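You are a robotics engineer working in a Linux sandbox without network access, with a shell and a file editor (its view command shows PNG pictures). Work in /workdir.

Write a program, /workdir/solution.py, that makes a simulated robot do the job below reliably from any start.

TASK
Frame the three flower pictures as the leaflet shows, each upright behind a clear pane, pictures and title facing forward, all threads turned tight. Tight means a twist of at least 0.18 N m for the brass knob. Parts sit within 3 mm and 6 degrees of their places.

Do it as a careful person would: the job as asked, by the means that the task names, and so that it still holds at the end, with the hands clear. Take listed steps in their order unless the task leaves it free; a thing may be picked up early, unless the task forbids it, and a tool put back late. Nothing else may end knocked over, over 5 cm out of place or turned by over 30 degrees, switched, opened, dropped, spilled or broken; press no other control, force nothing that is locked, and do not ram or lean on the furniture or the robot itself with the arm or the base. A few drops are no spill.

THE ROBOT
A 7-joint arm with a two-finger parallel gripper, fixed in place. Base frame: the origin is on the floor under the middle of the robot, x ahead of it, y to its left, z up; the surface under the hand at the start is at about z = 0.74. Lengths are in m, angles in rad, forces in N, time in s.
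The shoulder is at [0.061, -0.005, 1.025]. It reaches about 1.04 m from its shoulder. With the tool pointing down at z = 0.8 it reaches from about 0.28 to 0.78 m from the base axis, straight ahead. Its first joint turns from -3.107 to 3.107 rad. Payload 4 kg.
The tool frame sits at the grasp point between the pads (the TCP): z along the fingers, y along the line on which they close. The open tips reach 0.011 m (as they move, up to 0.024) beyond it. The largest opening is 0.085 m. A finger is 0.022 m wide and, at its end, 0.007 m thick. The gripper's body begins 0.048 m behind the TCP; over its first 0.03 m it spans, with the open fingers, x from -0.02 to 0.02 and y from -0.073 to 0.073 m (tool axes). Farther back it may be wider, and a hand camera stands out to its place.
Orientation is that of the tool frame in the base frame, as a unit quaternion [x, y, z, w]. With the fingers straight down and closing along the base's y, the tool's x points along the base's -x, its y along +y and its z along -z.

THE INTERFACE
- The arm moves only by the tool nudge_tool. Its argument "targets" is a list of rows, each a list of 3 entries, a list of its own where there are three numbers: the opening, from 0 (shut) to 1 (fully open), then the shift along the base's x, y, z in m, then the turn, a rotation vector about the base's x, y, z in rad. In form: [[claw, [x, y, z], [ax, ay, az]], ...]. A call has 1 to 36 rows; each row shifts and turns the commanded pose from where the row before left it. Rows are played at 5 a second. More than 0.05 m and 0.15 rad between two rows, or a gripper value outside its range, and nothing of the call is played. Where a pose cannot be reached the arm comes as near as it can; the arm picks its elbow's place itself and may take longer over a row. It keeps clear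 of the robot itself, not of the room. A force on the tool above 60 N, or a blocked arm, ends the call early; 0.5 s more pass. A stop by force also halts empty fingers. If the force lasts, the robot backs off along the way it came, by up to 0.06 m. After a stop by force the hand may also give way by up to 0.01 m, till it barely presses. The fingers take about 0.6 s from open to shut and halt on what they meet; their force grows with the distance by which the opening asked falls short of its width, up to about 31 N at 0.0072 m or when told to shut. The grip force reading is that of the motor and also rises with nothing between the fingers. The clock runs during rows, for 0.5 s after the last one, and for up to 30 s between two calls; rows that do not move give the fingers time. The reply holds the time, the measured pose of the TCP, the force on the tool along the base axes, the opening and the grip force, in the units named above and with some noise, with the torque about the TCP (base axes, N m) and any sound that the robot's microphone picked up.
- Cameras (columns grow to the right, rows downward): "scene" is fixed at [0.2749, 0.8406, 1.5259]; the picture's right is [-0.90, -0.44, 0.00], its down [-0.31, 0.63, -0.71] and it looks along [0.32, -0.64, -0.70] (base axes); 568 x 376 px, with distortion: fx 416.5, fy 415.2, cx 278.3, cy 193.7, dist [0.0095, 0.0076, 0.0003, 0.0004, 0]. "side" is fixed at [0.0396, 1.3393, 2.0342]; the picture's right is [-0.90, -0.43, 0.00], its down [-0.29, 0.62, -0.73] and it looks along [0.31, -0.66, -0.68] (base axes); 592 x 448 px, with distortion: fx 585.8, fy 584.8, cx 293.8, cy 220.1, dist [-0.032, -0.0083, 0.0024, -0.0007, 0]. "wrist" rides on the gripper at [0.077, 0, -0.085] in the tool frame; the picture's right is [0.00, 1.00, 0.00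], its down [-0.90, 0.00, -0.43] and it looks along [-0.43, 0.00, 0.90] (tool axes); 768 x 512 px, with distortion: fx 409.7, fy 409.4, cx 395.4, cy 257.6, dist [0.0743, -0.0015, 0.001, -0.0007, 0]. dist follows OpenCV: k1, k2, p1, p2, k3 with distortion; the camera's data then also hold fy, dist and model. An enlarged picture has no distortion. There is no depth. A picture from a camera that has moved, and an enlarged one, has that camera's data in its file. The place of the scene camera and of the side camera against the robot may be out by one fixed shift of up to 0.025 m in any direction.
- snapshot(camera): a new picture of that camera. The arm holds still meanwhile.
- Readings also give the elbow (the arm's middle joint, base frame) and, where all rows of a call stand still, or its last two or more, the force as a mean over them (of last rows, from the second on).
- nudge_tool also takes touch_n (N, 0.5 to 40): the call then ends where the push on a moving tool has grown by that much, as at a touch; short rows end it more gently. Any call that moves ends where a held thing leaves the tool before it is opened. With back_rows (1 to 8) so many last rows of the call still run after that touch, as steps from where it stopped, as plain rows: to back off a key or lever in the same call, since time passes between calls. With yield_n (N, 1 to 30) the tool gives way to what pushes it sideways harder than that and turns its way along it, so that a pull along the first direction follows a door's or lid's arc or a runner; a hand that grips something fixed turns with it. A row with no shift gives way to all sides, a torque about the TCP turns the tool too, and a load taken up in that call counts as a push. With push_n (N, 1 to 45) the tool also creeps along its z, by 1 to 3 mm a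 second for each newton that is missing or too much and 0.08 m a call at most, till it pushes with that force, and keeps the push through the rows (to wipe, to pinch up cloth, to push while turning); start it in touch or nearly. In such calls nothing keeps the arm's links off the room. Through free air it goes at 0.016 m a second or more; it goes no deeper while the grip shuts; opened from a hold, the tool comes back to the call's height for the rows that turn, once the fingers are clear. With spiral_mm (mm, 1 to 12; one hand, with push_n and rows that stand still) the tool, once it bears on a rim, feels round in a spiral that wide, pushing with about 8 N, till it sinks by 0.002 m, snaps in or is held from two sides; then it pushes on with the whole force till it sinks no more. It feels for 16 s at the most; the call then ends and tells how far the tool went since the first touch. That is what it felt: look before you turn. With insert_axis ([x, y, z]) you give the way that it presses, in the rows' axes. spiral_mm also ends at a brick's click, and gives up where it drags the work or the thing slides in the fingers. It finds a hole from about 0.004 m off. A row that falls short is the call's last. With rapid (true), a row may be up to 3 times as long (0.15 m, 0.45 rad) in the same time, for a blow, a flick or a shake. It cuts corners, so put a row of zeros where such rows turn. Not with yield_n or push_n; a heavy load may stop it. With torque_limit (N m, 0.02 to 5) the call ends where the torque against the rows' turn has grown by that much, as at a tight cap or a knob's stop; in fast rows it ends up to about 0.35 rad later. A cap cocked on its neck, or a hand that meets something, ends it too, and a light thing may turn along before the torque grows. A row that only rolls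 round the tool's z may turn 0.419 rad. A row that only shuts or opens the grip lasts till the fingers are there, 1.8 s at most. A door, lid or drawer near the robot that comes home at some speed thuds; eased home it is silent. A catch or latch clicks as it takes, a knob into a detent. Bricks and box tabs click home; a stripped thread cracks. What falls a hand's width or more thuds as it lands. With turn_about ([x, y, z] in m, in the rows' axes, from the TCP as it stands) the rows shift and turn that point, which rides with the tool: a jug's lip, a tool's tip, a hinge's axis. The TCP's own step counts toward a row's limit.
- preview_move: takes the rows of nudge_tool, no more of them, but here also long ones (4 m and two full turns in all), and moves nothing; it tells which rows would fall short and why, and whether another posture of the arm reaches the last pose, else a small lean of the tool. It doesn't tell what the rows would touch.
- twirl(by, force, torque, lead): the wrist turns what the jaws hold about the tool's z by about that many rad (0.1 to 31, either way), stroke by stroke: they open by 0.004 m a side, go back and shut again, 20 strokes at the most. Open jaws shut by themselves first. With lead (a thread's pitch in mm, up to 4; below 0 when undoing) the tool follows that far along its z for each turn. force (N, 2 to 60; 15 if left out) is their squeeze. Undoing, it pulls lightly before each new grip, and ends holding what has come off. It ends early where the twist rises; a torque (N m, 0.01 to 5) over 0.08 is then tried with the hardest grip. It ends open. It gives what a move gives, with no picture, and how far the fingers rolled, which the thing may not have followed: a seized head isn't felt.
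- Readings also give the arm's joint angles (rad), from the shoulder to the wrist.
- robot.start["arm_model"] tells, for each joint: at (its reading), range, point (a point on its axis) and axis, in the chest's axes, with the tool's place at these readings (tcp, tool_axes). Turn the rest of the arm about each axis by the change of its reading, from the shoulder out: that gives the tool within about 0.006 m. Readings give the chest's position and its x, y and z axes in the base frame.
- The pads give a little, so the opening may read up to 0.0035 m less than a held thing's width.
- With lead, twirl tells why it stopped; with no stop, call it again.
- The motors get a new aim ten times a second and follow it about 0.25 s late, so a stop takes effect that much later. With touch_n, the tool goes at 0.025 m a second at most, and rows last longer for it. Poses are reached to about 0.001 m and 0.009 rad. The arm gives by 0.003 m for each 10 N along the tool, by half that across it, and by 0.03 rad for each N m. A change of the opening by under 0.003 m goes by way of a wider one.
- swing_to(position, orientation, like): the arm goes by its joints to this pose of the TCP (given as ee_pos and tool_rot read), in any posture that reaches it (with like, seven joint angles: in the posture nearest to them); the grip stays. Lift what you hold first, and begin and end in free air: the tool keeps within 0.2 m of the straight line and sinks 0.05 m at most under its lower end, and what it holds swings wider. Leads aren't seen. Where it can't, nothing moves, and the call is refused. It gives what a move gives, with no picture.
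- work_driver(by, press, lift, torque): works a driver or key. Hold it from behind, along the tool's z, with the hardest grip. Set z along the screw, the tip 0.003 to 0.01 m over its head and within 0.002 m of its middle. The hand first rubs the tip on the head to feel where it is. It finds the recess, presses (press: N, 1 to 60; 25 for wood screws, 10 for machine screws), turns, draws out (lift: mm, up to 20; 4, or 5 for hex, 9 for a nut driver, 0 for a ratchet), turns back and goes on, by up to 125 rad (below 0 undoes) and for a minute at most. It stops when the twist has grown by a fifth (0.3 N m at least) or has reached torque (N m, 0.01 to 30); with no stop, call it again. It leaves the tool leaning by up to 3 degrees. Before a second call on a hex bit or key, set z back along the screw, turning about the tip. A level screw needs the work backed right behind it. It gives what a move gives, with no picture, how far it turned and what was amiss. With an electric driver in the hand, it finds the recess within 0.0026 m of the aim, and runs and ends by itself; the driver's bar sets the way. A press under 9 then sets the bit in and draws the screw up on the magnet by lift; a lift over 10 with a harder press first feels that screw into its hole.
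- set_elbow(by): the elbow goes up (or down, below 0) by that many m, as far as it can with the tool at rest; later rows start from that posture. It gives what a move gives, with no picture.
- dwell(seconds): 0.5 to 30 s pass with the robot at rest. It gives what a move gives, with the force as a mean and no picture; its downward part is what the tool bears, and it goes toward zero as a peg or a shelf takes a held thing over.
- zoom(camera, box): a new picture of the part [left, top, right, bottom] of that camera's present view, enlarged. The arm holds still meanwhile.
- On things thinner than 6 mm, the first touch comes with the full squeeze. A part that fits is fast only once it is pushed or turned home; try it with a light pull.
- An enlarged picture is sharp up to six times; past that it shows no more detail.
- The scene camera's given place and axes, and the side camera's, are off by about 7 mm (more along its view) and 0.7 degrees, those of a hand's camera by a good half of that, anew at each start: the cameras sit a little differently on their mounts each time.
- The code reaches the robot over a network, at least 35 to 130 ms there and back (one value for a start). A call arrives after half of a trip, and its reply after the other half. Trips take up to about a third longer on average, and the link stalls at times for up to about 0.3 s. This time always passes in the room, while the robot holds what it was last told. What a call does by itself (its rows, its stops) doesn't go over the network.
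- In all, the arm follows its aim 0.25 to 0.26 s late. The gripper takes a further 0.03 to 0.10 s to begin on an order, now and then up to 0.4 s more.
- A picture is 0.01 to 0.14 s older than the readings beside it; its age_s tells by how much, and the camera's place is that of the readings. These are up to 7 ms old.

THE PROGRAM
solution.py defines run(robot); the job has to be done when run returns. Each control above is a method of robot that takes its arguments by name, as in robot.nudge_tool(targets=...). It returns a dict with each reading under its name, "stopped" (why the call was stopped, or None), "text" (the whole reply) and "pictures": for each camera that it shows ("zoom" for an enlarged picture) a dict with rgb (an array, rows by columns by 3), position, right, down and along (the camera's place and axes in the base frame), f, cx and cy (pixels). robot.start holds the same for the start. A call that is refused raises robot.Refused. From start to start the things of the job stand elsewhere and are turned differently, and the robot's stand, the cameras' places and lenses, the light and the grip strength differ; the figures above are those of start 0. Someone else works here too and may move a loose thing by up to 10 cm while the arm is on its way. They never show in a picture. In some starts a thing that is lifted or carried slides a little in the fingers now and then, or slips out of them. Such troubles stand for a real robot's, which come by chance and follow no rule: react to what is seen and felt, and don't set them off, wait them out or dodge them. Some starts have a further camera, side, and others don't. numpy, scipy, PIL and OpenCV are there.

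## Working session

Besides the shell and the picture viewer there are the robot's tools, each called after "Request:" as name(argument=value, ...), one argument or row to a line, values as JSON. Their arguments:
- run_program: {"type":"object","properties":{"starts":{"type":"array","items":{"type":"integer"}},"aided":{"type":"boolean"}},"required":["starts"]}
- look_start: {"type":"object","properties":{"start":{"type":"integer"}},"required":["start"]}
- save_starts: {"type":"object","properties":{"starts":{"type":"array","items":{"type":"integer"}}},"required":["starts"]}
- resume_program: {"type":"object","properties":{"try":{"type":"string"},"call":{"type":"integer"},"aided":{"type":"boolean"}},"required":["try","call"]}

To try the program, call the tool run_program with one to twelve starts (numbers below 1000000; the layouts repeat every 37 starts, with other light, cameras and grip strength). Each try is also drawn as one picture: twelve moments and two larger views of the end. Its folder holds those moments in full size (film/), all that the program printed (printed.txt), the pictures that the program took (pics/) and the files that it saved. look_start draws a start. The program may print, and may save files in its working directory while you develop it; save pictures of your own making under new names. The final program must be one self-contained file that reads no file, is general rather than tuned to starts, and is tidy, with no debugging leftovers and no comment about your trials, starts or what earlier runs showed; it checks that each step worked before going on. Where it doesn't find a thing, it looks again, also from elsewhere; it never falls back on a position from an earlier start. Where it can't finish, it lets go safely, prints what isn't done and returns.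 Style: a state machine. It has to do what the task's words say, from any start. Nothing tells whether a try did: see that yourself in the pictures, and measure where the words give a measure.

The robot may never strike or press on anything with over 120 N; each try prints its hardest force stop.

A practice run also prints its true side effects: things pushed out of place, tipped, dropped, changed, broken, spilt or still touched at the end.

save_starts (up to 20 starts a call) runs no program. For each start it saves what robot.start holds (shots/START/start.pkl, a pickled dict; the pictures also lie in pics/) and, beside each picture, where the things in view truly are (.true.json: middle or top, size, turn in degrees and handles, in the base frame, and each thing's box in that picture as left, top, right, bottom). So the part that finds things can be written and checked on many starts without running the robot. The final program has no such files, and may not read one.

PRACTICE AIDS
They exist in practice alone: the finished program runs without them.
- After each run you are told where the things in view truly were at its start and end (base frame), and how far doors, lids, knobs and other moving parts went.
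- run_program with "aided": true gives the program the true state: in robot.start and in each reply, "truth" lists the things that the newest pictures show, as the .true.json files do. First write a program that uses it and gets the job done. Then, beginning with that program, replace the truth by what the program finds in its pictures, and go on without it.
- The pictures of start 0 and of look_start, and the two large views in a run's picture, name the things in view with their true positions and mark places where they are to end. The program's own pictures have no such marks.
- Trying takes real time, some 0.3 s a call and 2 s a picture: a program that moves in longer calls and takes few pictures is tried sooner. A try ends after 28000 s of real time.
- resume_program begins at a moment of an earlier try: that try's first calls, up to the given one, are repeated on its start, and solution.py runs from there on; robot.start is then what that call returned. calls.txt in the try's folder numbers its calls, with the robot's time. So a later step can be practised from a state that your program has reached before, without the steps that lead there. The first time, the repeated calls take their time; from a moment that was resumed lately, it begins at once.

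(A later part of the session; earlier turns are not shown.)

Request:
run_program(
  starts=[34,35,36,112,151,189,228,267,305,343],
)

```text
start 34: the program ran to its end; ended at 1551 s after 805 calls; force stops 0; side effects: none; picture: runs/034_start34/film.png
truly, at the start (base frame, m): grooved post middle [0.362, 0.07, 0.766], turned -90.0 degrees; grooved post middle [0.362, 0.015, 0.766], turned -90.0 degrees; grooved post middle [0.362, -0.04, 0.766], turned -90.0 degrees; grooved post middle [0.362, -0.095, 0.766], turned -90.0 degrees; fern picture middle [0.445, 0.615, 0.808], turned -90.0 degrees; acrylic pane middle [0.475, -0.015, 0.808], turned -90.0 degrees; rose picture middle [0.335, 0.545, 0.808], turned -90.0 degrees; acrylic pane middle [0.53, -0.015, 0.808], turned -90.0 degrees; poppy picture middle [0.555, 0.535, 0.808], turned -90.0 degrees; acrylic pane middle [0.585, -0.015, 0.808], turned -90.0 degrees; top rail middle [0.264, 0.529, 0.747], turned 92.0 degrees; title plate middle [0.335, 0.375, 0.763], turned -90.0 degrees; brass knob middle [0.387, 0.13, 0.767], turned 84.0 degrees; brass knob middle [0.613, 0.37, 0.767], turned -154.0 degrees; framing board middle [0.455, 0.275, 0.753], turned -90.0 degrees; frame foot middle [0.507, 0.275, 0.831], turned -90.0 degrees
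truly, at the end (base frame, m): grooved post middle [0.515, 0.42, 0.829], turned -90.0 degrees; grooved post middle [0.515, 0.131, 0.829], turned -89.0 degrees; grooved post middle [0.515, 0.227, 0.829], turned -89.0 degrees; grooved post middle [0.515, 0.323, 0.829], turned -89.0 degrees; fern picture middle [0.521, 0.371, 0.828], turned -90.0 degrees; acrylic pane middle [0.509, 0.371, 0.828], turned -90.0 degrees; rose picture middle [0.521, 0.276, 0.828], turned -90.0 degrees; acrylic pane middle [0.508, 0.179, 0.828], turned -90.0 degrees; poppy picture middle [0.521, 0.18, 0.828], turned -90.0 degrees; acrylic pane middle [0.508, 0.276, 0.828], turned -90.0 degrees; top rail middle [0.516, 0.275, 0.893], turned 90.0 degrees; title plate middle [0.477, 0.275, 0.783], turned -90.0 degrees; brass knob middle [0.515, 0.131, 0.915], turned -83.0 degrees; brass knob middle [0.515, 0.419, 0.915], turned 166.0 degrees; frame foot middle [0.507, 0.275, 0.831], turned -90.0 degrees; framing board middle [0.455, 0.275, 0.753], turned -90.0 degrees
Setback: the arm fell short.
Setback: the arm was stopped in row 14: the held thing left the tool; the commanded pose is now the measured one.
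Setback: the fingers missed the fern picture.
Setback: the fern picture slipped out of the fingers.
Setback: the pane is not where it was.
The frame is built.

start 35: the program ran to its end; ended at 1373 s after 743 calls; force stops 0; side effects: none; picture: runs/034_start35/film.png
truly, at the start (base frame, m): grooved post middle [0.362, 0.12, 0.766], turned -90.0 degrees; grooved post middle [0.362, 0.065, 0.766], turned -90.0 degrees; grooved post middle [0.362, 0.01, 0.766], turned -90.0 degrees; grooved post middle [0.362, -0.045, 0.766], turned -90.0 degrees; fern picture middle [0.445, 0.665, 0.808], turned -90.0 degrees; acrylic pane middle [0.475, 0.035, 0.808], turned -90.0 degrees; rose picture middle [0.335, 0.595, 0.808], turned -90.0 degrees; acrylic pane middle [0.53, 0.035, 0.808], turned -90.0 degrees; poppy picture middle [0.555, 0.585, 0.808], turned -90.0 degrees; acrylic pane middle [0.585, 0.035, 0.808], turned -90.0 degrees; top rail middle [0.41, 0.325, 0.759], turned -90.0 degrees; title plate middle [0.335, 0.425, 0.763], turned -90.0 degrees; brass knob middle [0.61, 0.111, 0.767], turned 75.0 degrees; brass knob middle [0.293, 0.159, 0.767], turned 14.0 degrees; frame foot middle [0.507, 0.325, 0.831], turned -90.0 degrees; framing board middle [0.455, 0.325, 0.753], turned -90.0 degrees
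truly, at the end (base frame, m): grooved post middle [0.515, 0.18, 0.829], turned -90.0 degrees; grooved post middle [0.515, 0.277, 0.829], turned -91.0 degrees; grooved post middle [0.515, 0.373, 0.829], turned -90.0 degrees; grooved post middle [0.515, 0.469, 0.829], turned -92.0 degrees; fern picture middle [0.521, 0.421, 0.828], turned -90.0 degrees; acrylic pane middle [0.508, 0.421, 0.828], turned -90.0 degrees; rose picture middle [0.522, 0.325, 0.828], turned -90.0 degrees; acrylic pane middle [0.508, 0.228, 0.828], turned -90.0 degrees; poppy picture middle [0.522, 0.228, 0.828], turned -90.0 degrees; acrylic pane middle [0.509, 0.325, 0.828], turned -90.0 degrees; top rail middle [0.515, 0.325, 0.893], turned -90.0 degrees; title plate middle [0.477, 0.325, 0.783], turned -89.0 degrees; brass knob middle [0.515, 0.469, 0.915], turned 87.0 degrees; brass knob middle [0.515, 0.181, 0.915], turned -28.0 degrees; frame foot middle [0.507, 0.324, 0.831], turned -90.0 degrees; framing board middle [0.455, 0.325, 0.753], turned -90.0 degrees
Setback: the fingers missed the post.
Setback: the post is not where it was put.
Setback: the arm was stopped in row 8: the held thing left the tool; the commanded pose is now the measured one.
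Setback: the title plate has slid too far in the fingers.
Setback: the arm was stopped in row 16: the held thing left the tool; the commanded pose is now the measured one.
The frame is built.

start 36: the program ran to its end; ended at 976 s after 559 calls; force stops 0; side effects: none; picture: runs/034_start36/film.png
truly, at the start (base frame, m): grooved post middle [0.462, 0.07, 0.766], turned -90.0 degrees; grooved post middle [0.462, 0.015, 0.766], turned -90.0 degrees; grooved post middle [0.462, -0.04, 0.766], turned -90.0 degrees; grooved post middle [0.462, -0.095, 0.766], turned -90.0 degrees; fern picture middle [0.545, 0.615, 0.808], turned -90.0 degrees; acrylic pane middle [0.575, -0.015, 0.808], turned -90.0 degrees; rose picture middle [0.435, 0.545, 0.808], turned -90.0 degrees; acrylic pane middle [0.63, -0.015, 0.808], turned -90.0 degrees; poppy picture middle [0.655, 0.535, 0.808], turned -90.0 degrees; acrylic pane middle [0.685, -0.015, 0.808], turned -90.0 degrees; top rail middle [0.51, 0.275, 0.759], turned -90.0 degrees; title plate middle [0.435, 0.375, 0.763], turned -90.0 degrees; brass knob middle [0.694, 0.365, 0.767], turned -176.0 degrees; brass knob middle [0.491, 0.475, 0.767], turned -100.0 degrees; framing board middle [0.555, 0.275, 0.753], turned -90.0 degrees; frame foot middle [0.607, 0.275, 0.831], turned -90.0 degrees
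truly, at the end (base frame, m): grooved post middle [0.615, 0.324, 0.829], turned -91.0 degrees; grooved post middle [0.615, 0.228, 0.829], turned -91.0 degrees; grooved post middle [0.615, 0.132, 0.829], turned -90.0 degrees; grooved post middle [0.615, 0.42, 0.829], turned -90.0 degrees; fern picture middle [0.621, 0.372, 0.828], turned -90.0 degrees; acrylic pane middle [0.609, 0.372, 0.828], turned -90.0 degrees; rose picture middle [0.621, 0.276, 0.828], turned -90.0 degrees; acrylic pane middle [0.608, 0.276, 0.828], turned -90.0 degrees; poppy picture middle [0.621, 0.179, 0.828], turned -90.0 degrees; acrylic pane middle [0.609, 0.18, 0.828], turned -90.0 degrees; top rail middle [0.615, 0.275, 0.893], turned -90.0 degrees; title plate middle [0.435, 0.375, 0.763], turned -90.0 degrees; brass knob middle [0.672, 0.297, 0.764], turned 168.0 degrees; brass knob middle [0.615, 0.419, 0.915], turned 153.0 degrees; framing board middle [0.555, 0.275, 0.753], turned -90.0 degrees; frame foot middle [0.607, 0.275, 0.831], turned -90.0 degrees
Setback: the fingers missed the knob.
Setback: there is no way to take the knob.
Setback: there is no way to take the knob.
Setback: there is no way to take the knob.
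Setback: there is no way to take the knob.
Setback: there is no way to take the knob.
Setback: there is no way to take the knob.
Setback: there is no way to take the knob.
Setback: there is no way to take the knob.
Setback: there is no way to take the knob.
Setback: there is no way to take the knob.
Setback: there is no way to take the knob.
Setback: there is no way to take the knob.
Setback: there is no way to take the knob.
Setback: there is no way to take the knob.
Setback: there is no way to take the knob.
Setback: there is no way to take the knob.
Stopped: there is no way to take the knob. Not done: knob, title plate.

start 112: the program ran to its end; ended at 1084 s after 683 calls; force stops 0; side effects: none; picture: runs/034_start112/film.png
truly, at the start (base frame, m): grooved post middle [0.305, -0.207, 0.766], turned -135.0 degrees; grooved post middle [0.267, -0.245, 0.766], turned -135.0 degrees; grooved post middle [0.228, -0.284, 0.766], turned -135.0 degrees; grooved post middle [0.189, -0.323, 0.766], turned -135.0 degrees; fern picture middle [0.75, 0.12, 0.808], turned -135.0 degrees; acrylic pane middle [0.325, -0.347, 0.808], turned -135.0 degrees; rose picture middle [0.622, 0.148, 0.808], turned -135.0 degrees; acrylic pane middle [0.364, -0.385, 0.808], turned -135.0 degrees; poppy picture middle [0.771, -0.014, 0.808], turned -135.0 degrees; acrylic pane middle [0.403, -0.424, 0.808], turned -135.0 degrees; top rail middle [0.655, -0.219, 0.759], turned -123.0 degrees; title plate middle [0.502, 0.028, 0.763], turned -135.0 degrees; brass knob middle [0.172, -0.202, 0.755], turned 154.0 degrees; brass knob middle [0.346, -0.176, 0.767], turned -9.0 degrees; frame foot middle [0.553, -0.164, 0.831], turned -135.0 degrees; framing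 board middle [0.516, -0.127, 0.753], turned -135.0 degrees
truly, at the end (base frame, m): grooved post middle [0.662, -0.068, 0.829], turned -135.0 degrees; grooved post middle [0.457, -0.271, 0.829], turned -136.0 degrees; grooved post middle [0.526, -0.204, 0.829], turned 44.0 degrees; grooved post middle [0.594, -0.136, 0.829], turned -136.0 degrees; fern picture middle [0.633, -0.107, 0.828], turned -135.0 degrees; acrylic pane middle [0.487, -0.232, 0.828], turned -136.0 degrees; rose picture middle [0.564, -0.174, 0.828], turned -135.0 degrees; acrylic pane middle [0.623, -0.098, 0.828], turned -135.0 degrees; poppy picture middle [0.496, -0.242, 0.828], turned -135.0 degrees; acrylic pane middle [0.556, -0.165, 0.828], turned -135.0 degrees; top rail middle [0.559, -0.169, 0.893], turned -135.0 degrees; title plate middle [0.533, -0.143, 0.783], turned -135.0 degrees; brass knob middle [0.457, -0.271, 0.915], turned -132.0 degrees; brass knob middle [0.662, -0.069, 0.915], turned -88.0 degrees; frame foot middle [0.554, -0.164, 0.831], turned -135.0 degrees; framing board middle [0.516, -0.127, 0.753], turned -135.0 degrees
Setback: the fingers missed the post.
The frame is built.

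start 151: the program ran to its end; ended at 994 s after 589 calls; force stops 0; side effects: none; picture: runs/034_start151/film.png
truly, at the start (base frame, m): grooved post middle [0.512, 0.07, 0.766], turned -90.0 degrees; grooved post middle [0.512, 0.015, 0.766], turned -90.0 degrees; grooved post middle [0.512, -0.04, 0.766], turned -90.0 degrees; grooved post middle [0.512, -0.095, 0.766], turned -90.0 degrees; fern picture middle [0.595, 0.615, 0.808], turned -90.0 degrees; acrylic pane middle [0.625, -0.015, 0.808], turned -90.0 degrees; rose picture middle [0.485, 0.545, 0.808], turned -90.0 degrees; acrylic pane middle [0.68, -0.015, 0.808], turned -90.0 degrees; poppy picture middle [0.705, 0.535, 0.808], turned -90.0 degrees; acrylic pane middle [0.735, -0.015, 0.808], turned -90.0 degrees; top rail middle [0.56, 0.275, 0.759], turned -90.0 degrees; title plate middle [0.485, 0.375, 0.763], turned -90.0 degrees; brass knob middle [0.585, 0.494, 0.767], turned 114.0 degrees; brass knob middle [0.424, -0.088, 0.755], turned 115.0 degrees
truly, at the end (base frame, m): grooved post middle [0.665, 0.419, 0.829], turned -89.0 degrees; grooved post middle [0.665, 0.228, 0.829], turned -90.0 degrees; grooved post middle [0.665, 0.132, 0.829], turned -92.0 degrees; grooved post middle [0.665, 0.323, 0.829], turned -92.0 degrees; fern picture middle [0.672, 0.372, 0.828], turned -90.0 degrees; acrylic pane middle [0.659, 0.276, 0.828], turned -90.0 degrees; rose picture middle [0.672, 0.275, 0.828], turned -89.0 degrees; acrylic pane middle [0.659, 0.371, 0.828], turned -90.0 degrees; poppy picture middle [0.672, 0.18, 0.828], turned -90.0 degrees; acrylic pane middle [0.659, 0.18, 0.828], turned -90.0 degrees; top rail middle [0.664, 0.274, 0.893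], turned -90.0 degrees; title plate middle [0.627, 0.275, 0.783], turned -90.0 degrees; brass knob middle [0.665, 0.419, 0.915], turned 87.0 degrees; brass knob middle [0.665, 0.131, 0.915], turned 53.0 degrees; frame foot middle [0.657, 0.275, 0.831], turned -90.0 degrees; framing board middle [0.605, 0.275, 0.753], turned -90.0 degrees
The frame is built.

start 189: the program ran to its end; ended at 1204 s after 656 calls; force stops 0; side effects: none; picture: runs/034_start189/film.png
truly, at the start (base frame, m): grooved post middle [0.462, 0.12, 0.766], turned -90.0 degrees; grooved post middle [0.462, 0.065, 0.766], turned -90.0 degrees; grooved post middle [0.462, 0.01, 0.766], turned -90.0 degrees; grooved post middle [0.462, -0.045, 0.766], turned -90.0 degrees; fern picture middle [0.545, 0.665, 0.808], turned -90.0 degrees; acrylic pane middle [0.575, 0.035, 0.808], turned -90.0 degrees; rose picture middle [0.435, 0.595, 0.808], turned -90.0 degrees; acrylic pane middle [0.63, 0.035, 0.808], turned -90.0 degrees; poppy picture middle [0.655, 0.585, 0.808], turned -90.0 degrees; acrylic pane middle [0.685, 0.035, 0.808], turned -90.0 degrees; top rail middle [0.493, 0.468, 0.759], turned -94.0 degrees; title plate middle [0.435, 0.425, 0.763], turned -90.0 degrees; brass knob middle [0.508, 0.198, 0.767], turned -135.0 degrees; brass knob middle [0.707, 0.303, 0.767], turned -150.0 degrees
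truly, at the end (base frame, m): grooved post middle [0.614, 0.373, 0.829], turned -88.0 degrees; grooved post middle [0.613, 0.181, 0.829], turned -92.0 degrees; grooved post middle [0.614, 0.277, 0.829], turned -91.0 degrees; grooved post middle [0.614, 0.469, 0.829], turned -90.0 degrees; fern picture middle [0.621, 0.421, 0.828], turned -90.0 degrees; acrylic pane middle [0.607, 0.229, 0.828], turned -90.0 degrees; rose picture middle [0.62, 0.325, 0.828], turned -90.0 degrees; acrylic pane middle [0.608, 0.422, 0.828], turned -90.0 degrees; poppy picture middle [0.62, 0.229, 0.828], turned -90.0 degrees; acrylic pane middle [0.607, 0.325, 0.828], turned -90.0 degrees; top rail middle [0.614, 0.325, 0.893], turned -90.0 degrees; title plate middle [0.576, 0.325, 0.783], turned -90.0 degrees; brass knob middle [0.614, 0.469, 0.915], turned 180.0 degrees; brass knob middle [0.613, 0.181, 0.915], turned 168.0 degrees; frame foot middle [0.606, 0.325, 0.831], turned -90.0 degrees; framing board middle [0.555, 0.325, 0.753], turned -90.0 degrees
Setback: the arm was stopped in row 21: the held thing left the tool; the commanded pose is now the measured one.
Setback: the title plate slipped out of the fingers.
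The frame is built.

start 228: the program ran to its end; ended at 1078 s after 615 calls; force stops 0; side effects: none; picture: runs/034_start228/film.png
truly, at the start (base frame, m): grooved post middle [0.412, 0.07, 0.766], turned -90.0 degrees; grooved post middle [0.412, 0.015, 0.766], turned -90.0 degrees; grooved post middle [0.412, -0.04, 0.766], turned -90.0 degrees; grooved post middle [0.412, -0.095, 0.766], turned -90.0 degrees; fern picture middle [0.495, 0.615, 0.808], turned -90.0 degrees; acrylic pane middle [0.525, -0.015, 0.808], turned -90.0 degrees; rose picture middle [0.385, 0.545, 0.808], turned -90.0 degrees; acrylic pane middle [0.58, -0.015, 0.808], turned -90.0 degrees; poppy picture middle [0.605, 0.535, 0.808], turned -90.0 degrees; acrylic pane middle [0.635, -0.015, 0.808], turned -90.0 degrees; top rail middle [0.46, 0.275, 0.759], turned -90.0 degrees; title plate middle [0.385, 0.375, 0.763], turned -90.0 degrees; brass knob middle [0.689, 0.092, 0.755], turned 20.0 degrees; brass knob middle [0.312, 0.284, 0.755], turned -66.0 degrees; frame foot middle [0.557, 0.275, 0.831], turned -90.0 degrees; framing board middle [0.505, 0.275, 0.753], turned -90.0 degrees
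truly, at the end (base frame, m): grooved post middle [0.565, 0.42, 0.829], turned -88.0 degrees; grooved post middle [0.563, 0.132, 0.829], turned -91.0 degrees; grooved post middle [0.564, 0.228, 0.829], turned 89.0 degrees; grooved post middle [0.564, 0.324, 0.829], turned -90.0 degrees; fern picture middle [0.571, 0.373, 0.828], turned -90.0 degrees; acrylic pane middle [0.557, 0.276, 0.828], turned -90.0 degrees; rose picture middle [0.57, 0.276, 0.828], turned -90.0 degrees; acrylic pane middle [0.558, 0.372, 0.828], turned -91.0 degrees; poppy picture middle [0.57, 0.179, 0.828], turned -90.0 degrees; acrylic pane middle [0.557, 0.18, 0.828], turned -90.0 degrees; top rail middle [0.564, 0.275, 0.893], turned -90.0 degrees; title plate middle [0.526, 0.276, 0.783], turned -90.0 degrees; brass knob middle [0.563, 0.132, 0.915], turned 58.0 degrees; brass knob middle [0.565, 0.42, 0.915], turned -49.0 degrees; frame foot middle [0.556, 0.276, 0.831], turned -90.0 degrees; framing board middle [0.505, 0.275, 0.753], turned -90.0 degrees
The frame is built.

start 267: the program ran to its end; ended at 1495 s after 1097 calls; force stops 0; side effects: none; picture: runs/034_start267/film.png
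truly, at the start (base frame, m): grooved post middle [0.412, 0.07, 0.766], turned -90.0 degrees; grooved post middle [0.412, 0.015, 0.766], turned -90.0 degrees; grooved post middle [0.412, -0.04, 0.766], turned -90.0 degrees; grooved post middle [0.412, -0.095, 0.766], turned -90.0 degrees; fern picture middle [0.495, 0.615, 0.808], turned -90.0 degrees; acrylic pane middle [0.525, -0.015, 0.808], turned -90.0 degrees; rose picture middle [0.385, 0.545, 0.808], turned -90.0 degrees; acrylic pane middle [0.58, -0.015, 0.808], turned -90.0 degrees; poppy picture middle [0.605, 0.535, 0.808], turned -90.0 degrees; acrylic pane middle [0.635, -0.015, 0.808], turned -90.0 degrees; top rail middle [0.46, 0.275, 0.759], turned -90.0 degrees; title plate middle [0.385, 0.375, 0.763], turned -90.0 degrees; brass knob middle [0.384, 0.133, 0.767], turned 63.0 degrees; brass knob middle [0.552, 0.06, 0.767], turned 106.0 degrees; frame foot middle [0.557, 0.275, 0.831], turned -90.0 degrees; framing board middle [0.505, 0.275, 0.753], turned -90.0 degrees
truly, at the end (base frame, m): grooved post middle [0.565, 0.421, 0.829], turned -92.0 degrees; grooved post middle [0.564, 0.133, 0.829], turned -90.0 degrees; grooved post middle [0.565, 0.228, 0.829], turned 91.0 degrees; grooved post middle [0.565, 0.324, 0.829], turned -89.0 degrees; fern picture middle [0.572, 0.373, 0.828], turned -90.0 degrees; acrylic pane middle [0.558, 0.181, 0.828], turned -91.0 degrees; rose picture middle [0.571, 0.277, 0.828], turned -91.0 degrees; acrylic pane middle [0.559, 0.276, 0.828], turned -90.0 degrees; poppy picture middle [0.571, 0.18, 0.828], turned -91.0 degrees; acrylic pane middle [0.558, 0.373, 0.828], turned -90.0 degrees; top rail middle [0.565, 0.276, 0.893], turned -91.0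 degrees; title plate middle [0.527, 0.277, 0.783], turned -90.0 degrees; brass knob middle [0.565, 0.42, 0.915], turned 43.0 degrees; brass knob middle [0.564, 0.132, 0.915], turned -156.0 degrees; frame foot middle [0.557, 0.276, 0.831], turned -90.0 degrees; framing board middle [0.505, 0.275, 0.753], turned -90.0 degrees
Setback: the knob does not go in.
The frame is built, but a knob took a twist of 0.21 N m only.

start 305: the program ran to its end; ended at 1083 s after 655 calls; force stops 0; side effects: none; picture: runs/034_start305/film.png
truly, at the start (base frame, m): grooved post middle [0.462, 0.07, 0.766], turned -90.0 degrees; grooved post middle [0.462, 0.015, 0.766], turned -90.0 degrees; grooved post middle [0.462, -0.04, 0.766], turned -90.0 degrees; grooved post middle [0.462, -0.095, 0.766], turned -90.0 degrees; fern picture middle [0.545, 0.615, 0.808], turned -90.0 degrees; acrylic pane middle [0.575, -0.015, 0.808], turned -90.0 degrees; rose picture middle [0.435, 0.545, 0.808], turned -90.0 degrees; acrylic pane middle [0.63, -0.015, 0.808], turned -90.0 degrees; poppy picture middle [0.655, 0.535, 0.808], turned -90.0 degrees; acrylic pane middle [0.685, -0.015, 0.808], turned -90.0 degrees; top rail middle [0.51, 0.275, 0.759], turned -90.0 degrees; title plate middle [0.435, 0.375, 0.763], turned -90.0 degrees; brass knob middle [0.474, 0.509, 0.767], turned -101.0 degrees; brass knob middle [0.394, 0.494, 0.767], turned -27.0 degrees; framing board middle [0.555, 0.275, 0.753], turned -90.0 degrees; frame foot middle [0.607, 0.275, 0.831], turned -90.0 degrees
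truly, at the end (base frame, m): grooved post middle [0.617, 0.42, 0.829], turned -90.0 degrees; grooved post middle [0.616, 0.228, 0.829], turned -90.0 degrees; grooved post middle [0.615, 0.131, 0.829], turned -89.0 degrees; grooved post middle [0.616, 0.324, 0.829], turned -92.0 degrees; fern picture middle [0.623, 0.372, 0.828], turned -90.0 degrees; acrylic pane middle [0.609, 0.179, 0.828], turned -90.0 degrees; rose picture middle [0.623, 0.276, 0.828], turned -90.0 degrees; acrylic pane middle [0.609, 0.276, 0.828], turned -90.0 degrees; poppy picture middle [0.622, 0.18, 0.828], turned -90.0 degrees; acrylic pane middle [0.61, 0.372, 0.828], turned -91.0 degrees; top rail middle [0.616, 0.276, 0.893], turned -91.0 degrees; title plate middle [0.578, 0.276, 0.783], turned -90.0 degrees; brass knob middle [0.615, 0.132, 0.915], turned -60.0 degrees; brass knob middle [0.617, 0.42, 0.915], turned -146.0 degrees; frame foot middle [0.608, 0.276, 0.831], turned -90.0 degrees; framing board middle [0.555, 0.275, 0.753], turned -90.0 degrees
The frame is built.

start 343: the program ran to its end; ended at 1042 s after 568 calls; force stops 0; side effects: none; picture: runs/034_start343/film.png
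truly, at the start (base frame, m): grooved post middle [0.412, 0.02, 0.766], turned -90.0 degrees; grooved post middle [0.412, -0.035, 0.766], turned -90.0 degrees; grooved post middle [0.412, -0.09, 0.766], turned -90.0 degrees; grooved post middle [0.412, -0.145, 0.766], turned -90.0 degrees; fern picture middle [0.495, 0.565, 0.808], turned -90.0 degrees; acrylic pane middle [0.525, -0.065, 0.808], turned -90.0 degrees; rose picture middle [0.385, 0.495, 0.808], turned -90.0 degrees; acrylic pane middle [0.58, -0.065, 0.808], turned -90.0 degrees; poppy picture middle [0.605, 0.485, 0.808], turned -90.0 degrees; acrylic pane middle [0.635, -0.065, 0.808], turned -90.0 degrees; top rail middle [0.449, 0.325, 0.759], turned 85.0 degrees; title plate middle [0.385, 0.325, 0.763], turned -90.0 degrees; brass knob middle [0.32, 0.239, 0.755], turned 39.0 degrees; brass knob middle [0.653, 0.185, 0.767], turned -6.0 degrees
truly, at the end (base frame, m): grooved post middle [0.565, 0.37, 0.829], turned -90.0 degrees; grooved post middle [0.565, 0.177, 0.829], turned -90.0 degrees; grooved post middle [0.565, 0.081, 0.829], turned -90.0 degrees; grooved post middle [0.565, 0.274, 0.829], turned -89.0 degrees; fern picture middle [0.572, 0.322, 0.828], turned -90.0 degrees; acrylic pane middle [0.558, 0.322, 0.828], turned -90.0 degrees; rose picture middle [0.572, 0.226, 0.828], turned -90.0 degrees; acrylic pane middle [0.559, 0.226, 0.828], turned -90.0 degrees; poppy picture middle [0.571, 0.129, 0.828], turned -90.0 degrees; acrylic pane middle [0.558, 0.129, 0.828], turned -90.0 degrees; top rail middle [0.564, 0.226, 0.893], turned 90.0 degrees; title plate middle [0.385, 0.325, 0.763], turned -90.0 degrees; brass knob middle [0.565, 0.369, 0.915], turned 109.0 degrees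; brass knob middle [0.642, 0.168, 0.764], turned -20.0 degrees; frame foot middle [0.557, 0.225, 0.831], turned -90.0 degrees; framing board middle [0.505, 0.225, 0.753], turned -90.0 degrees
Setback: the arm was stopped in row 8: the held thing left the tool; the commanded pose is now the measured one.
Setback: there is no way to take the knob.
Setback: there is no way to take the knob.
Setback: there is no way to take the knob.
Setback: there is no way to take the knob.
Setback: there is no way to take the knob.
Setback: there is no way to take the knob.
Setback: there is no way to take the knob.
Setback: there is no way to take the knob.
Setback: there is no way to take the knob.
Setback: there is no way to take the knob.
Setback: there is no way to take the knob.
Setback: there is no way to take the knob.
Setback: there is no way to take the knob.
Setback: there is no way to take the knob.
Setback: there is no way to take the knob.
Stopped: there is no way to take the knob. Not done: knob, title plate.
```

```bash
cd /workdir && wc -l src/*.py && cat src/f_plan.py
```

```text
   183 src/a_geometry.py
   230 src/b_shapes.py
   277 src/c_vision.py
   293 src/d_arm.py
   588 src/e_room.py
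   356 src/f_plan.py
   701 src/g_job.py
  2628 total
# ---------------------------------------------------------------------------------- planning

STANDOFF = 0.07         # from here the hand looks at a part before it goes in
LIFT = 0.03
NARROW_PLAY = 0.006     # for the fingers, where a part lies close to something
REGRASP_COST = 1.5
EARLY_COST = 1.0
SHALLOW_COST = 4        # a shallow grip gives way easily, so the camera had better see the sheet's lower end
OPEN_GROUND = (-0.13, 0)    # on the board, before the foot
TABLE_RIM = (0.0305, 0.01, 0.05, 0.01)  # how far beyond each of the board's edges a part's middle is still well on the table
TROUBLE_COST = 1.2      # of a pose of the tool like one at which a step has failed


@dataclass(eq=False)
class Transfer:
    """One pick and put: with the part seen as turned by alike, the hand takes it by grasp and brings it to target."""
    part: Part
    alike: np.ndarray
    grasp: Grasp
    target: np.ndarray
    place: Place            # None where the part is only put down
    fall: float
    cost: float

    @property
    def pick(self):
        return self.part.pose @ self.alike @ self.grasp.tool

    @property
    def entry(self):
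        return self.place.entry if self.place else self.part.kind.slot_depth * (abs(self.target[2, 2]) > 0.99)


def topples(kind, where):
    """Whether a part that is put down so will fall over or roll."""
    return np.abs(where[2, 2] if kind is KNOB else where[2, :3]).max() < 0.95


def backed(tool, by):
    return tool @ pose(-by * Z)


class Planner:
    """Chooses among the grasps for one part."""

    def __init__(self, arm, room, part, troubles=(), grasps=None):
        self.arm, self.room, self.part, self.kind, self.troubles = arm, room, part, part.kind, troubles
        self.obstacles = room.obstacles(part)
        self.grasps = grasps or self.kind.grasps
        self.tools = np.array([g.tool for g in self.grasps])
        self.costs = np.array([g.cost for g in self.grasps])
        self.shallow = np.array([g.press > 0 for g in self.grasps])
        self.checked = {}

    def strain(self, where, rise, among=slice(None)):
        tools = where @ self.tools[among]
        strain = np.max([self.arm.strain(t) for t in (tools, backed(tools, STANDOFF), pose(rise * Z) @ tools)], axis=0)
        return strain + sum(TROUBLE_COST * ((np.abs(tools - trouble) * (1, 1, 1, 8)).max((1, 2)) < 0.2)
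                            for trouble in self.troubles)

    def has_room(self, where, index):
        """Whether the hand can come and go for this grasp."""
        key = (where.tobytes(), index)
        if key not in self.checked:
            grasp = self.grasps[index]
            tool, spare = where @ grasp.tool, 0.4 * (grasp.play - NARROW_PLAY)
            poses = [backed(tool, by) for by in (0, 0.02, 0.045, STANDOFF)] + [shifted(tool, LIFT * Z)]
            self.checked[key] = (hand(grasp.width, spare).at(tool).clear_of(self.obstacles, 0.0012)
                                 and hand(grasp.opening, spare).at(poses).clear_of(self.obstacles, 0.0012)
                                 and (grasp.made or hand(grasp.opening, 0.001).at(grasp.tool).clear_of(self.kind.solid, 0.0012)))
        return self.checked[key]

    def endings(self, place):
        """The grasps that can set the part into its place, the best first: their indices, costs and the part's falls."""
        target = self.room.target(place)
        costs = self.costs + self.kind.tilt_cost([g.tilt for g in self.grasps]) * (1 + SHALLOW_COST * self.shallow) \
            + self.strain(target, place.entry + 0.035)
        falls = np.full(len(costs), np.inf)
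        for index in np.flatnonzero(np.isfinite(costs)):
            falls[index] = next((fall for fall in np.arange(0, self.kind.fall + 0.001, 0.004)
                                 if self.has_room(shifted(target, (fall - 0.002) * Z), index)), np.inf)
        costs += 8 * falls
        indices = np.argsort(costs)[:np.isfinite(costs).sum()]
        return indices, costs[indices], falls[indices]

    def best(self, where, indices, costs):
        """The cheapest of these grasps with which the part can be taken from where: (cost, alike, rank)."""
        totals = np.array([costs + self.strain(where @ alike, LIFT, indices) for alike in self.kind.alike])
        for flat in np.argsort(totals, axis=None)[:np.isfinite(totals).sum()]:
            which, rank = np.unravel_index(flat, totals.shape)
            if self.has_room(where @ self.kind.alike[which], indices[rank]):
                return totals[which, rank], self.kind.alike[which], rank
        return np.inf, None, None

    def transfer(self, place):
        """The next pick and put towards the place: straight there, or by way of a spot for a new grip."""
        indices, costs, falls = self.endings(place)
        cost, alike, rank = self.best(self.part.pose, indices, costs)
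        straight = None if alike is None else Transfer(self.part, alike, self.grasps[indices[rank]],
                                                       self.room.target(place), place, falls[rank], cost)
        if cost < costs.min(initial=np.inf) + REGRASP_COST:
            return straight
        return self.detour(self.onward(place), cost) or straight

    def onward(self, place):
        """A function that tells what it costs to bring the part from a spot to its place, or the least that it can."""
        indices, costs, _ = self.endings(place)

        def cost(spot, least):
            if least:
                return min(np.min(costs + self.strain(spot @ alike, LIFT, indices), initial=np.inf) for alike in self.kind.alike)
            return self.best(spot, indices, costs)[0]
        return cost

    def detour(self, onward, limit=np.inf, spots=None):
        """The pick and put to the spot that is best with the cost of going on from it, if that is under the limit."""
        strains = self.strain(self.part.pose, LIFT)
        firsts = np.array([i for i in np.flatnonzero(np.isfinite(strains)) if self.has_room(self.part.pose, i)], int)
        options, chosen = [], None
        for spot, extra in (spots or self.room.spots(self.part)) if len(firsts) else ():
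            first = self.costs[firsts] + strains[firsts] + self.strain(spot, LIFT, firsts) + REGRASP_COST + extra
            if self.kind.stands and abs(spot[2, 2]) > 0.99:
                up = spot[2] @ self.tools[firsts]
                first += SHALLOW_COST * self.shallow[firsts] * self.kind.tilt_cost(np.degrees(np.arctan2(up[:, 0], -up[:, 2])), 2)
            options.append((first.min() + onward(spot, True), first, spot))
        for bound, first, spot in sorted(options, key=lambda option: option[0])[:80]:
            if bound >= limit - 0.1:
                break
            fall, rank = next(((fall, rank) for fall in ((0.0, 0.003, 0.006) if self.kind is RAIL else (0.0,))
                               for rank in np.argsort(first)[:np.isfinite(first).sum()]
                               if self.has_room(shifted(spot, fall * Z), firsts[rank])), (0.0, None))
            total = np.inf if rank is None else first[rank] + 200 * fall + onward(spot, False)
            if total < limit:
                limit, chosen = total, Transfer(self.part, pose(), self.grasps[firsts[rank]], spot, None, fall, total)
        return chosen

    def parking(self, origin):
        """The best spot for putting down the held part, which came from origin, and how far it will fall there."""
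        spots = self.room.spots(self.part, lying=True) + [(origin, 1 + 3 * topples(self.kind, origin))]
        options = sorted(((extra + self.strain(spot, LIFT)[0] + 2 * distance(spot, self.arm.pose), spot)
                          for spot, extra in spots), key=lambda option: option[0])
        for fall, (cost, spot) in itertools.product((0.0, 0.005, 0.012, 0.02, 0.035), options):
            if np.isfinite(cost) and self.has_room(shifted(spot, fall * Z), 0):
                return spot, fall
        raise Setback(f"there is no room for the {self.kind.name}")


@functools.cache
def shallow_grasps(kind):
    """Grasps for a sheet that lies on something: the leading corners of the pads only just take its side edges."""
    half, width, grasps = kind.size[2] / 2, kind.size[1], []
    edge = np.arange(-half, half, 0.0005)[:, None] * Z
    points = [(z * Z, 0) for z in (half - 0.012, half - 0.018, 0, 0.018 - half, 0.012 - half)]
    for grasp, depth in itertools.product(grasps_across(Y, width, points, ((0, 0),)), (0.003, 0.0002, -0.0008)):
        along, _, inward = grasp.tool[0, :3]
        if abs(inward) < 0.6 or grasp.tilt % 10:
            continue
        tool = shifted(grasp.tool, (depth - 0.011 * abs(along)) * np.sign(inward) * X)
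        x, _, z = apply(inverse(tool), edge).T
        contact = 0.0005 * np.sum((np.abs(x) < 0.011) & (z < tip_reach(width) + max(0.0015 - depth, 0) / abs(inward)))
        if contact >= 0.0025:
            grasps.append(Grasp(tool, width, grasp.tilt, 1 + 0.003 / contact - 150 * depth, NARROW_PLAY, 0.0055 - depth))
    return grasps


@functools.cache
def pinches(kind):
    """Grasps for a sheet that leans on something: across its thickness, at a corner or the middle of an edge."""
    points = [((kind.size / 2 - 0.01) * (0, y, z), 2.5) for y in (-1, 0, 1) for z in (-1, 0, 1) if y or z]
    return [replace(grasp, tilt=np.inf, play=play, cost=grasp.cost + 0.01 / play) for play in (0.016, NARROW_PLAY)
            for grasp in grasps_across(X, kind.size[0], points, ((0.002, 0),), step=15)]


def awkward_grasps(part):
    """For a part that the usual grasps cannot get at: narrow ones, and ones that only serve to take it elsewhere."""
    kind = part.kind
    grasps = [replace(grasp, play=NARROW_PLAY, cost=grasp.cost + 1) for grasp in kind.grasps]
    if kind.stands:
        return kind.grasps + grasps + shallow_grasps(kind) + pinches(kind)
    if kind is KNOB:
        return grasps + [replace(grasp, tool=spin @ grasp.tool, tilt=np.inf, play=0.024) for spin in kind.alike[:6]
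                         for grasp in grasps_across(Y, 0.015, [(-0.012 * Z, 1)], ((0.004, 0),)) if abs(grasp.tilt) >= 125]
    along, up = np.eye(3)[kind.size.argmax()], np.eye(3)[np.abs(part.pose[2, :3]).argmax()]
    if along @ up:
        return grasps
    up = up * np.sign(part.pose[2, :3] @ up)
    across = np.cross(along, up)
    length, width, height = (abs(kind.size @ axis) for axis in (along, across, up))
    for cant, side, tilt in itertools.product((0, -9, 9, -17, 17), (1, -1), range(-60, 61, 10)):
        rotation = (turn(along, cant) @ turn(across, tilt))[:3, :3] @ np.column_stack([side * along, side * across, -up])
        down, slant = apply(turn(along, cant), -up), abs(np.sin(np.radians(cant)))
        level = (width * slant + height * up @ down) / 2 - 0.011 * abs(np.sin(np.radians(tilt)))
        for shift, depth, play in itertools.product(np.linspace(-0.3, 0.3, 7), (0.0035, 0.006, 0.009), (NARROW_PLAY, 0.011)):
            if depth > 0.004 or abs(tilt) <= 10:
                tips = shift * length * along + (level + depth) * down
                cost = 1 + 0.01 / depth + 0.01 / play + 5 * slant + 20 * length * abs(shift) + abs(tilt) / 100
                grasps.append(Grasp(pose(tips - tip_reach(width) * rotation[:, 2], rotation),
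                                    width + 0.0085 * slant, np.inf, cost, play))
    return grasps


def turn_over(arm, room, part, troubles):
    """A pick and put that only leaves a sheet or a knob better placed, or None."""
    def prospect(spot, least):
        hidden = len(part.kind.alike) == 1 and room.faces_away(spot)
        return 2.5 if topples(part.kind, spot) else 3 * abs(spot[2, 0]) + 6 * hidden
    if part.kind in (POST, RAIL):
        return None
    return Planner(arm, room, part, troubles, awkward_grasps(part)).detour(prospect, spots=room.spots(part) + room.brinks(part))


def next_transfer(arm, room, place, troubles):
    """The best pick and put towards filling the place, or None."""
    parts = room.loose(place.kind)
    for awkward in (False, True):
        options = [Planner(arm, room, part, troubles, awkward and awkward_grasps(part)).transfer(place)
                   for part in parts if not part.unread]
        if any(options):
            return min(filter(None, options), key=lambda option: option.cost)
    return next(filter(None, (turn_over(arm, room, part, troubles) for part in parts)), None)


@dataclass(eq=False)
class Drag:
    """The shut fingers slide a part by the shift, from this pose of the tool: they push a post and bear on a flat part."""
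    part: Part
    tool: np.ndarray
    shift: np.ndarray


def cramp_of(arm, room, rail):
    """A function that tells how cramped a grasp from above would be after a shift of the rail."""
    usual = [grasp for grasp in RAIL.grasps if grasp.tilt in (-10, 0, 10) and grasp.cost < 0.6]
    planner = Planner(arm, room, rail, grasps=usual + [replace(grasp, play=NARROW_PLAY) for grasp in usual])
    now = inverse(room.board) @ rail.pose
    heading = turn(Z, np.degrees(np.arctan2(-now[0, 1], now[1, 1])))

    def cramp(shift):
        spot = shifted(heading, (now[:3, 3] + shift @ room.board[:3, :3]) * (1, 1, 0))
        return next((3 * (grasp.play == NARROW_PLAY) for rest in rests(RAIL, pose(), spot)[:1]
                     for index, grasp in enumerate(planner.grasps) if planner.has_room(room.board @ rest, index)), 10)
    return cramp


def drag_tools(part, shift):
    """The poses of the tool with the finger tips behind a post, or just over the middle of another part."""
    point = part.pose[:3, 3] + part.kind.size @ np.abs(part.up @ part.pose[:3, :3]) / 2 * part.up + 0.002 * Z
    if part.kind is POST:
        behind = 1 / np.max(np.abs(shift @ part.pose[:3, :3]) / (POST.size / 2 + 0.014))
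        point = part.pose[:3, 3] - behind * shift - (0.045 if abs(part.pose[2, 2]) > 0.9 else 0.006) * Z
    upright = pose(tip_reach(0) * Z, FORWARD)
    return np.array([shifted(turn(Z, bearing) @ turn(Y, -tilt) @ upright, point + tilt / 5000 * Z)
                     for bearing in range(0, 360, 15) for tilt in (0, 20, 35, 50)])


def next_drag(arm, room, part):
    """The best way to slide a part that cannot be gripped where it lies towards open ground, or None."""
    obstacles, things, up = room.obstacles(part), room.things(part), part.up
    futile = [unit(drag.shift) for drag in room.drags if distance(drag.part.pose, part.pose) < 0.003]
    lengths, cramp, options = (0.03, 0.045, 0.06, 0.1, 0.15), None, []
    if part.kind is RAIL:
        lengths, cramp = (0.004, 0.007, 0.01, 0.013, 0.016, 0.02, *lengths), cramp_of(arm, room, part)
    for length, bearing in itertools.product(lengths, range(0, 360, 18)):
        shift = room.board[:3, :3] @ apply(turn(Z, bearing), length * X)
        climb = max(-(up @ shift) / up[2], 0) * Z
        way = part.kind.solid.at([shifted(part.pose, s * (shift + climb) + 0.002 * Z) for s in np.linspace(0.2, 1, 9)])
        spot = apply(inverse(room.board), part.pose[:3, 3] + shift)[:2]
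        if way.clear_of(things, min(part.solid.gap(things), 0.004) - 0.001) and np.all(beyond_board(spot[None]) < TABLE_RIM):
            blocked = not way.clear_of(obstacles, min(part.solid.gap(obstacles), 0) - 0.002)
            cost = (10 * (blocked or climb[2] > 0.002) + cramp(shift) + 24 * length if cramp
                    else 3 * blocked + room.random.uniform(0, 1))
            cost += 6 * sum(direction @ unit(shift) > 0.7 for direction in futile)
            options.append((cost + 25 * np.linalg.norm(spot - OPEN_GROUND), shift))
    for _, shift in sorted(options, key=lambda option: option[0]):
        tools = drag_tools(part, shift)
        strains = arm.strain(tools) + arm.strain(pose(shift) @ tools) + arm.strain(pose(0.05 * Z) @ tools)
        for tool in tools[np.argsort(strains)[:np.isfinite(strains).sum()]]:
            way = [shifted(tool, s * shift + rise * Z) for s in np.linspace(0, 1, 6) for rise in (0.003, 0.05)]
            gets_behind = part.kind is not POST or hand(0.0).at(way[:2]).clear_of(part.solid, 0.002)
            if gets_behind and hand(0.0, 0.003).at(way).clear_of(obstacles, 0.001):
                return Drag(part, tool, shift)
    return None


def early_move(arm, room, troubles):
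    """A transfer or a drag for a part that the hand could hardly get at once the frame stands before it, or None."""
    for part in room.loose(RAIL, KNOB):
        place = next(place for place in PLACES if place.kind is part.kind)
        later = Planner(arm, room.before(place), part)
        plan, onward = later.transfer(place), later.onward(place)
        move = Planner(arm, room, part, troubles).detour(onward, plan.cost - EARLY_COST if plan else np.inf)
        if move is None and plan is None:
            move = Planner(arm, room, part, troubles, awkward_grasps(part)).detour(onward) \
                or (next_drag(arm, room, part) if part.kind is RAIL else turn_over(arm, room, part, troubles))
        if move:
            return move
    return None


def next_move(arm, room, places, troubles):
    """The transfer or drag that best serves the first of the open places, or None. The pictures may go in any order."""
    kind = places[0].kind
    step = [place for place in places if place.kind in FRONTS] if kind in FRONTS else places[:1]
    transfers = (next_transfer(arm, room, place, troubles) for place in step)
    drags = (next_drag(arm, room, part) for part in room.loose(kind) if kind is not KNOB)
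    return next(filter(None, itertools.chain(transfers, drags)), None)


# ---------------------------------------------------------------------------------- places to look from

def camera_over(frame, point, away, bearing, tilt):
    """The tool pose from which the wrist camera looks at a point; bearing and tilt are taken in the frame."""
    rotation = (frame @ turn(Z, bearing) @ turn(Y, -tilt))[:3, :3] @ FORWARD
    camera = pose(rotation=rotation) @ CAMERA
    return pose(point - away * camera[:3, 2] - camera[:3, 3], rotation)


def stance(arm, obstacles, frame, point, away, bearing, tilt):
    """The easy pose that comes nearest to looking at a point of the frame in this way."""
    options = []
    for farther, aside, steeper in itertools.product((0, -0.05, 0.05), range(-60, 61, 15), range(-45, 46, 15)):
        tool = camera_over(frame, apply(frame, np.array(point)), away + farther, bearing + aside, tilt - steeper)
        options.append((abs(farther) / 0.1 + abs(aside) / 40 + abs(steeper) / 40 + arm.strain(tool), tool))
    for cost, tool in sorted(options, key=lambda option: option[0]):
        if np.isfinite(cost) and hand(arm.claw).at(tool).clear_of(obstacles, 0.02):
            return tool
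    raise NoWay("there is no place to look from")


def shown(view, points, normals, blockers):
    """Which of these patches a view shows from near enough and squarely enough."""
    rays = view.eye - points
    good = (np.linalg.norm(rays, axis=1) < 0.55) & (np.sum(unit(rays) * normals, 1) > 0.5)
    good &= view.inside(view.project(points), 30)
    good[good] = view.sees(points[good], blockers + view.hand.grown(0.004))
    return good


def vantage(arm, room, obstacles, views, points, normals, weights):
    """The easy pose from which the wrist camera shows most of what the views so far have missed."""
    random, blockers = room.random, room.blockers()
    weights = weights * 0.25 ** sum(shown(view, points, normals, blockers) for view in views)
    ahead, options = unit((room.board[:3, 3] - arm.shoulder)[:2]), []
    for point in points[random.choice(len(points), 400, p=weights / weights.sum())]:
        bearing = np.degrees(np.arctan2(*(point - arm.shoulder)[1::-1])) + random.uniform(-70, 70)
        tool = camera_over(pose(), point, random.uniform(0.25, 0.42), bearing, random.uniform(-15, 75))
        tool = tool @ pose(-random.uniform(0, 0.1) * X)
        strain, facing = arm.strain(tool), unit((backed(tool, arm.hand_length)[:3, 3] - arm.shoulder)[:2]) @ ahead
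        if strain < 1 and facing > 0.3 and hand(arm.claw).at(tool).clear_of(obstacles, 0.02):
            gain = weights[shown(arm.last_view.moved_to(tool), points, normals, blockers)].sum()
            options.append((gain * (1 - 0.4 * strain - 0.3 * distance(tool, arm.pose)), tool))
    if not options:
        raise NoWay("there is no place to look from")
    return max(options, key=lambda option: option[0])[1]
```

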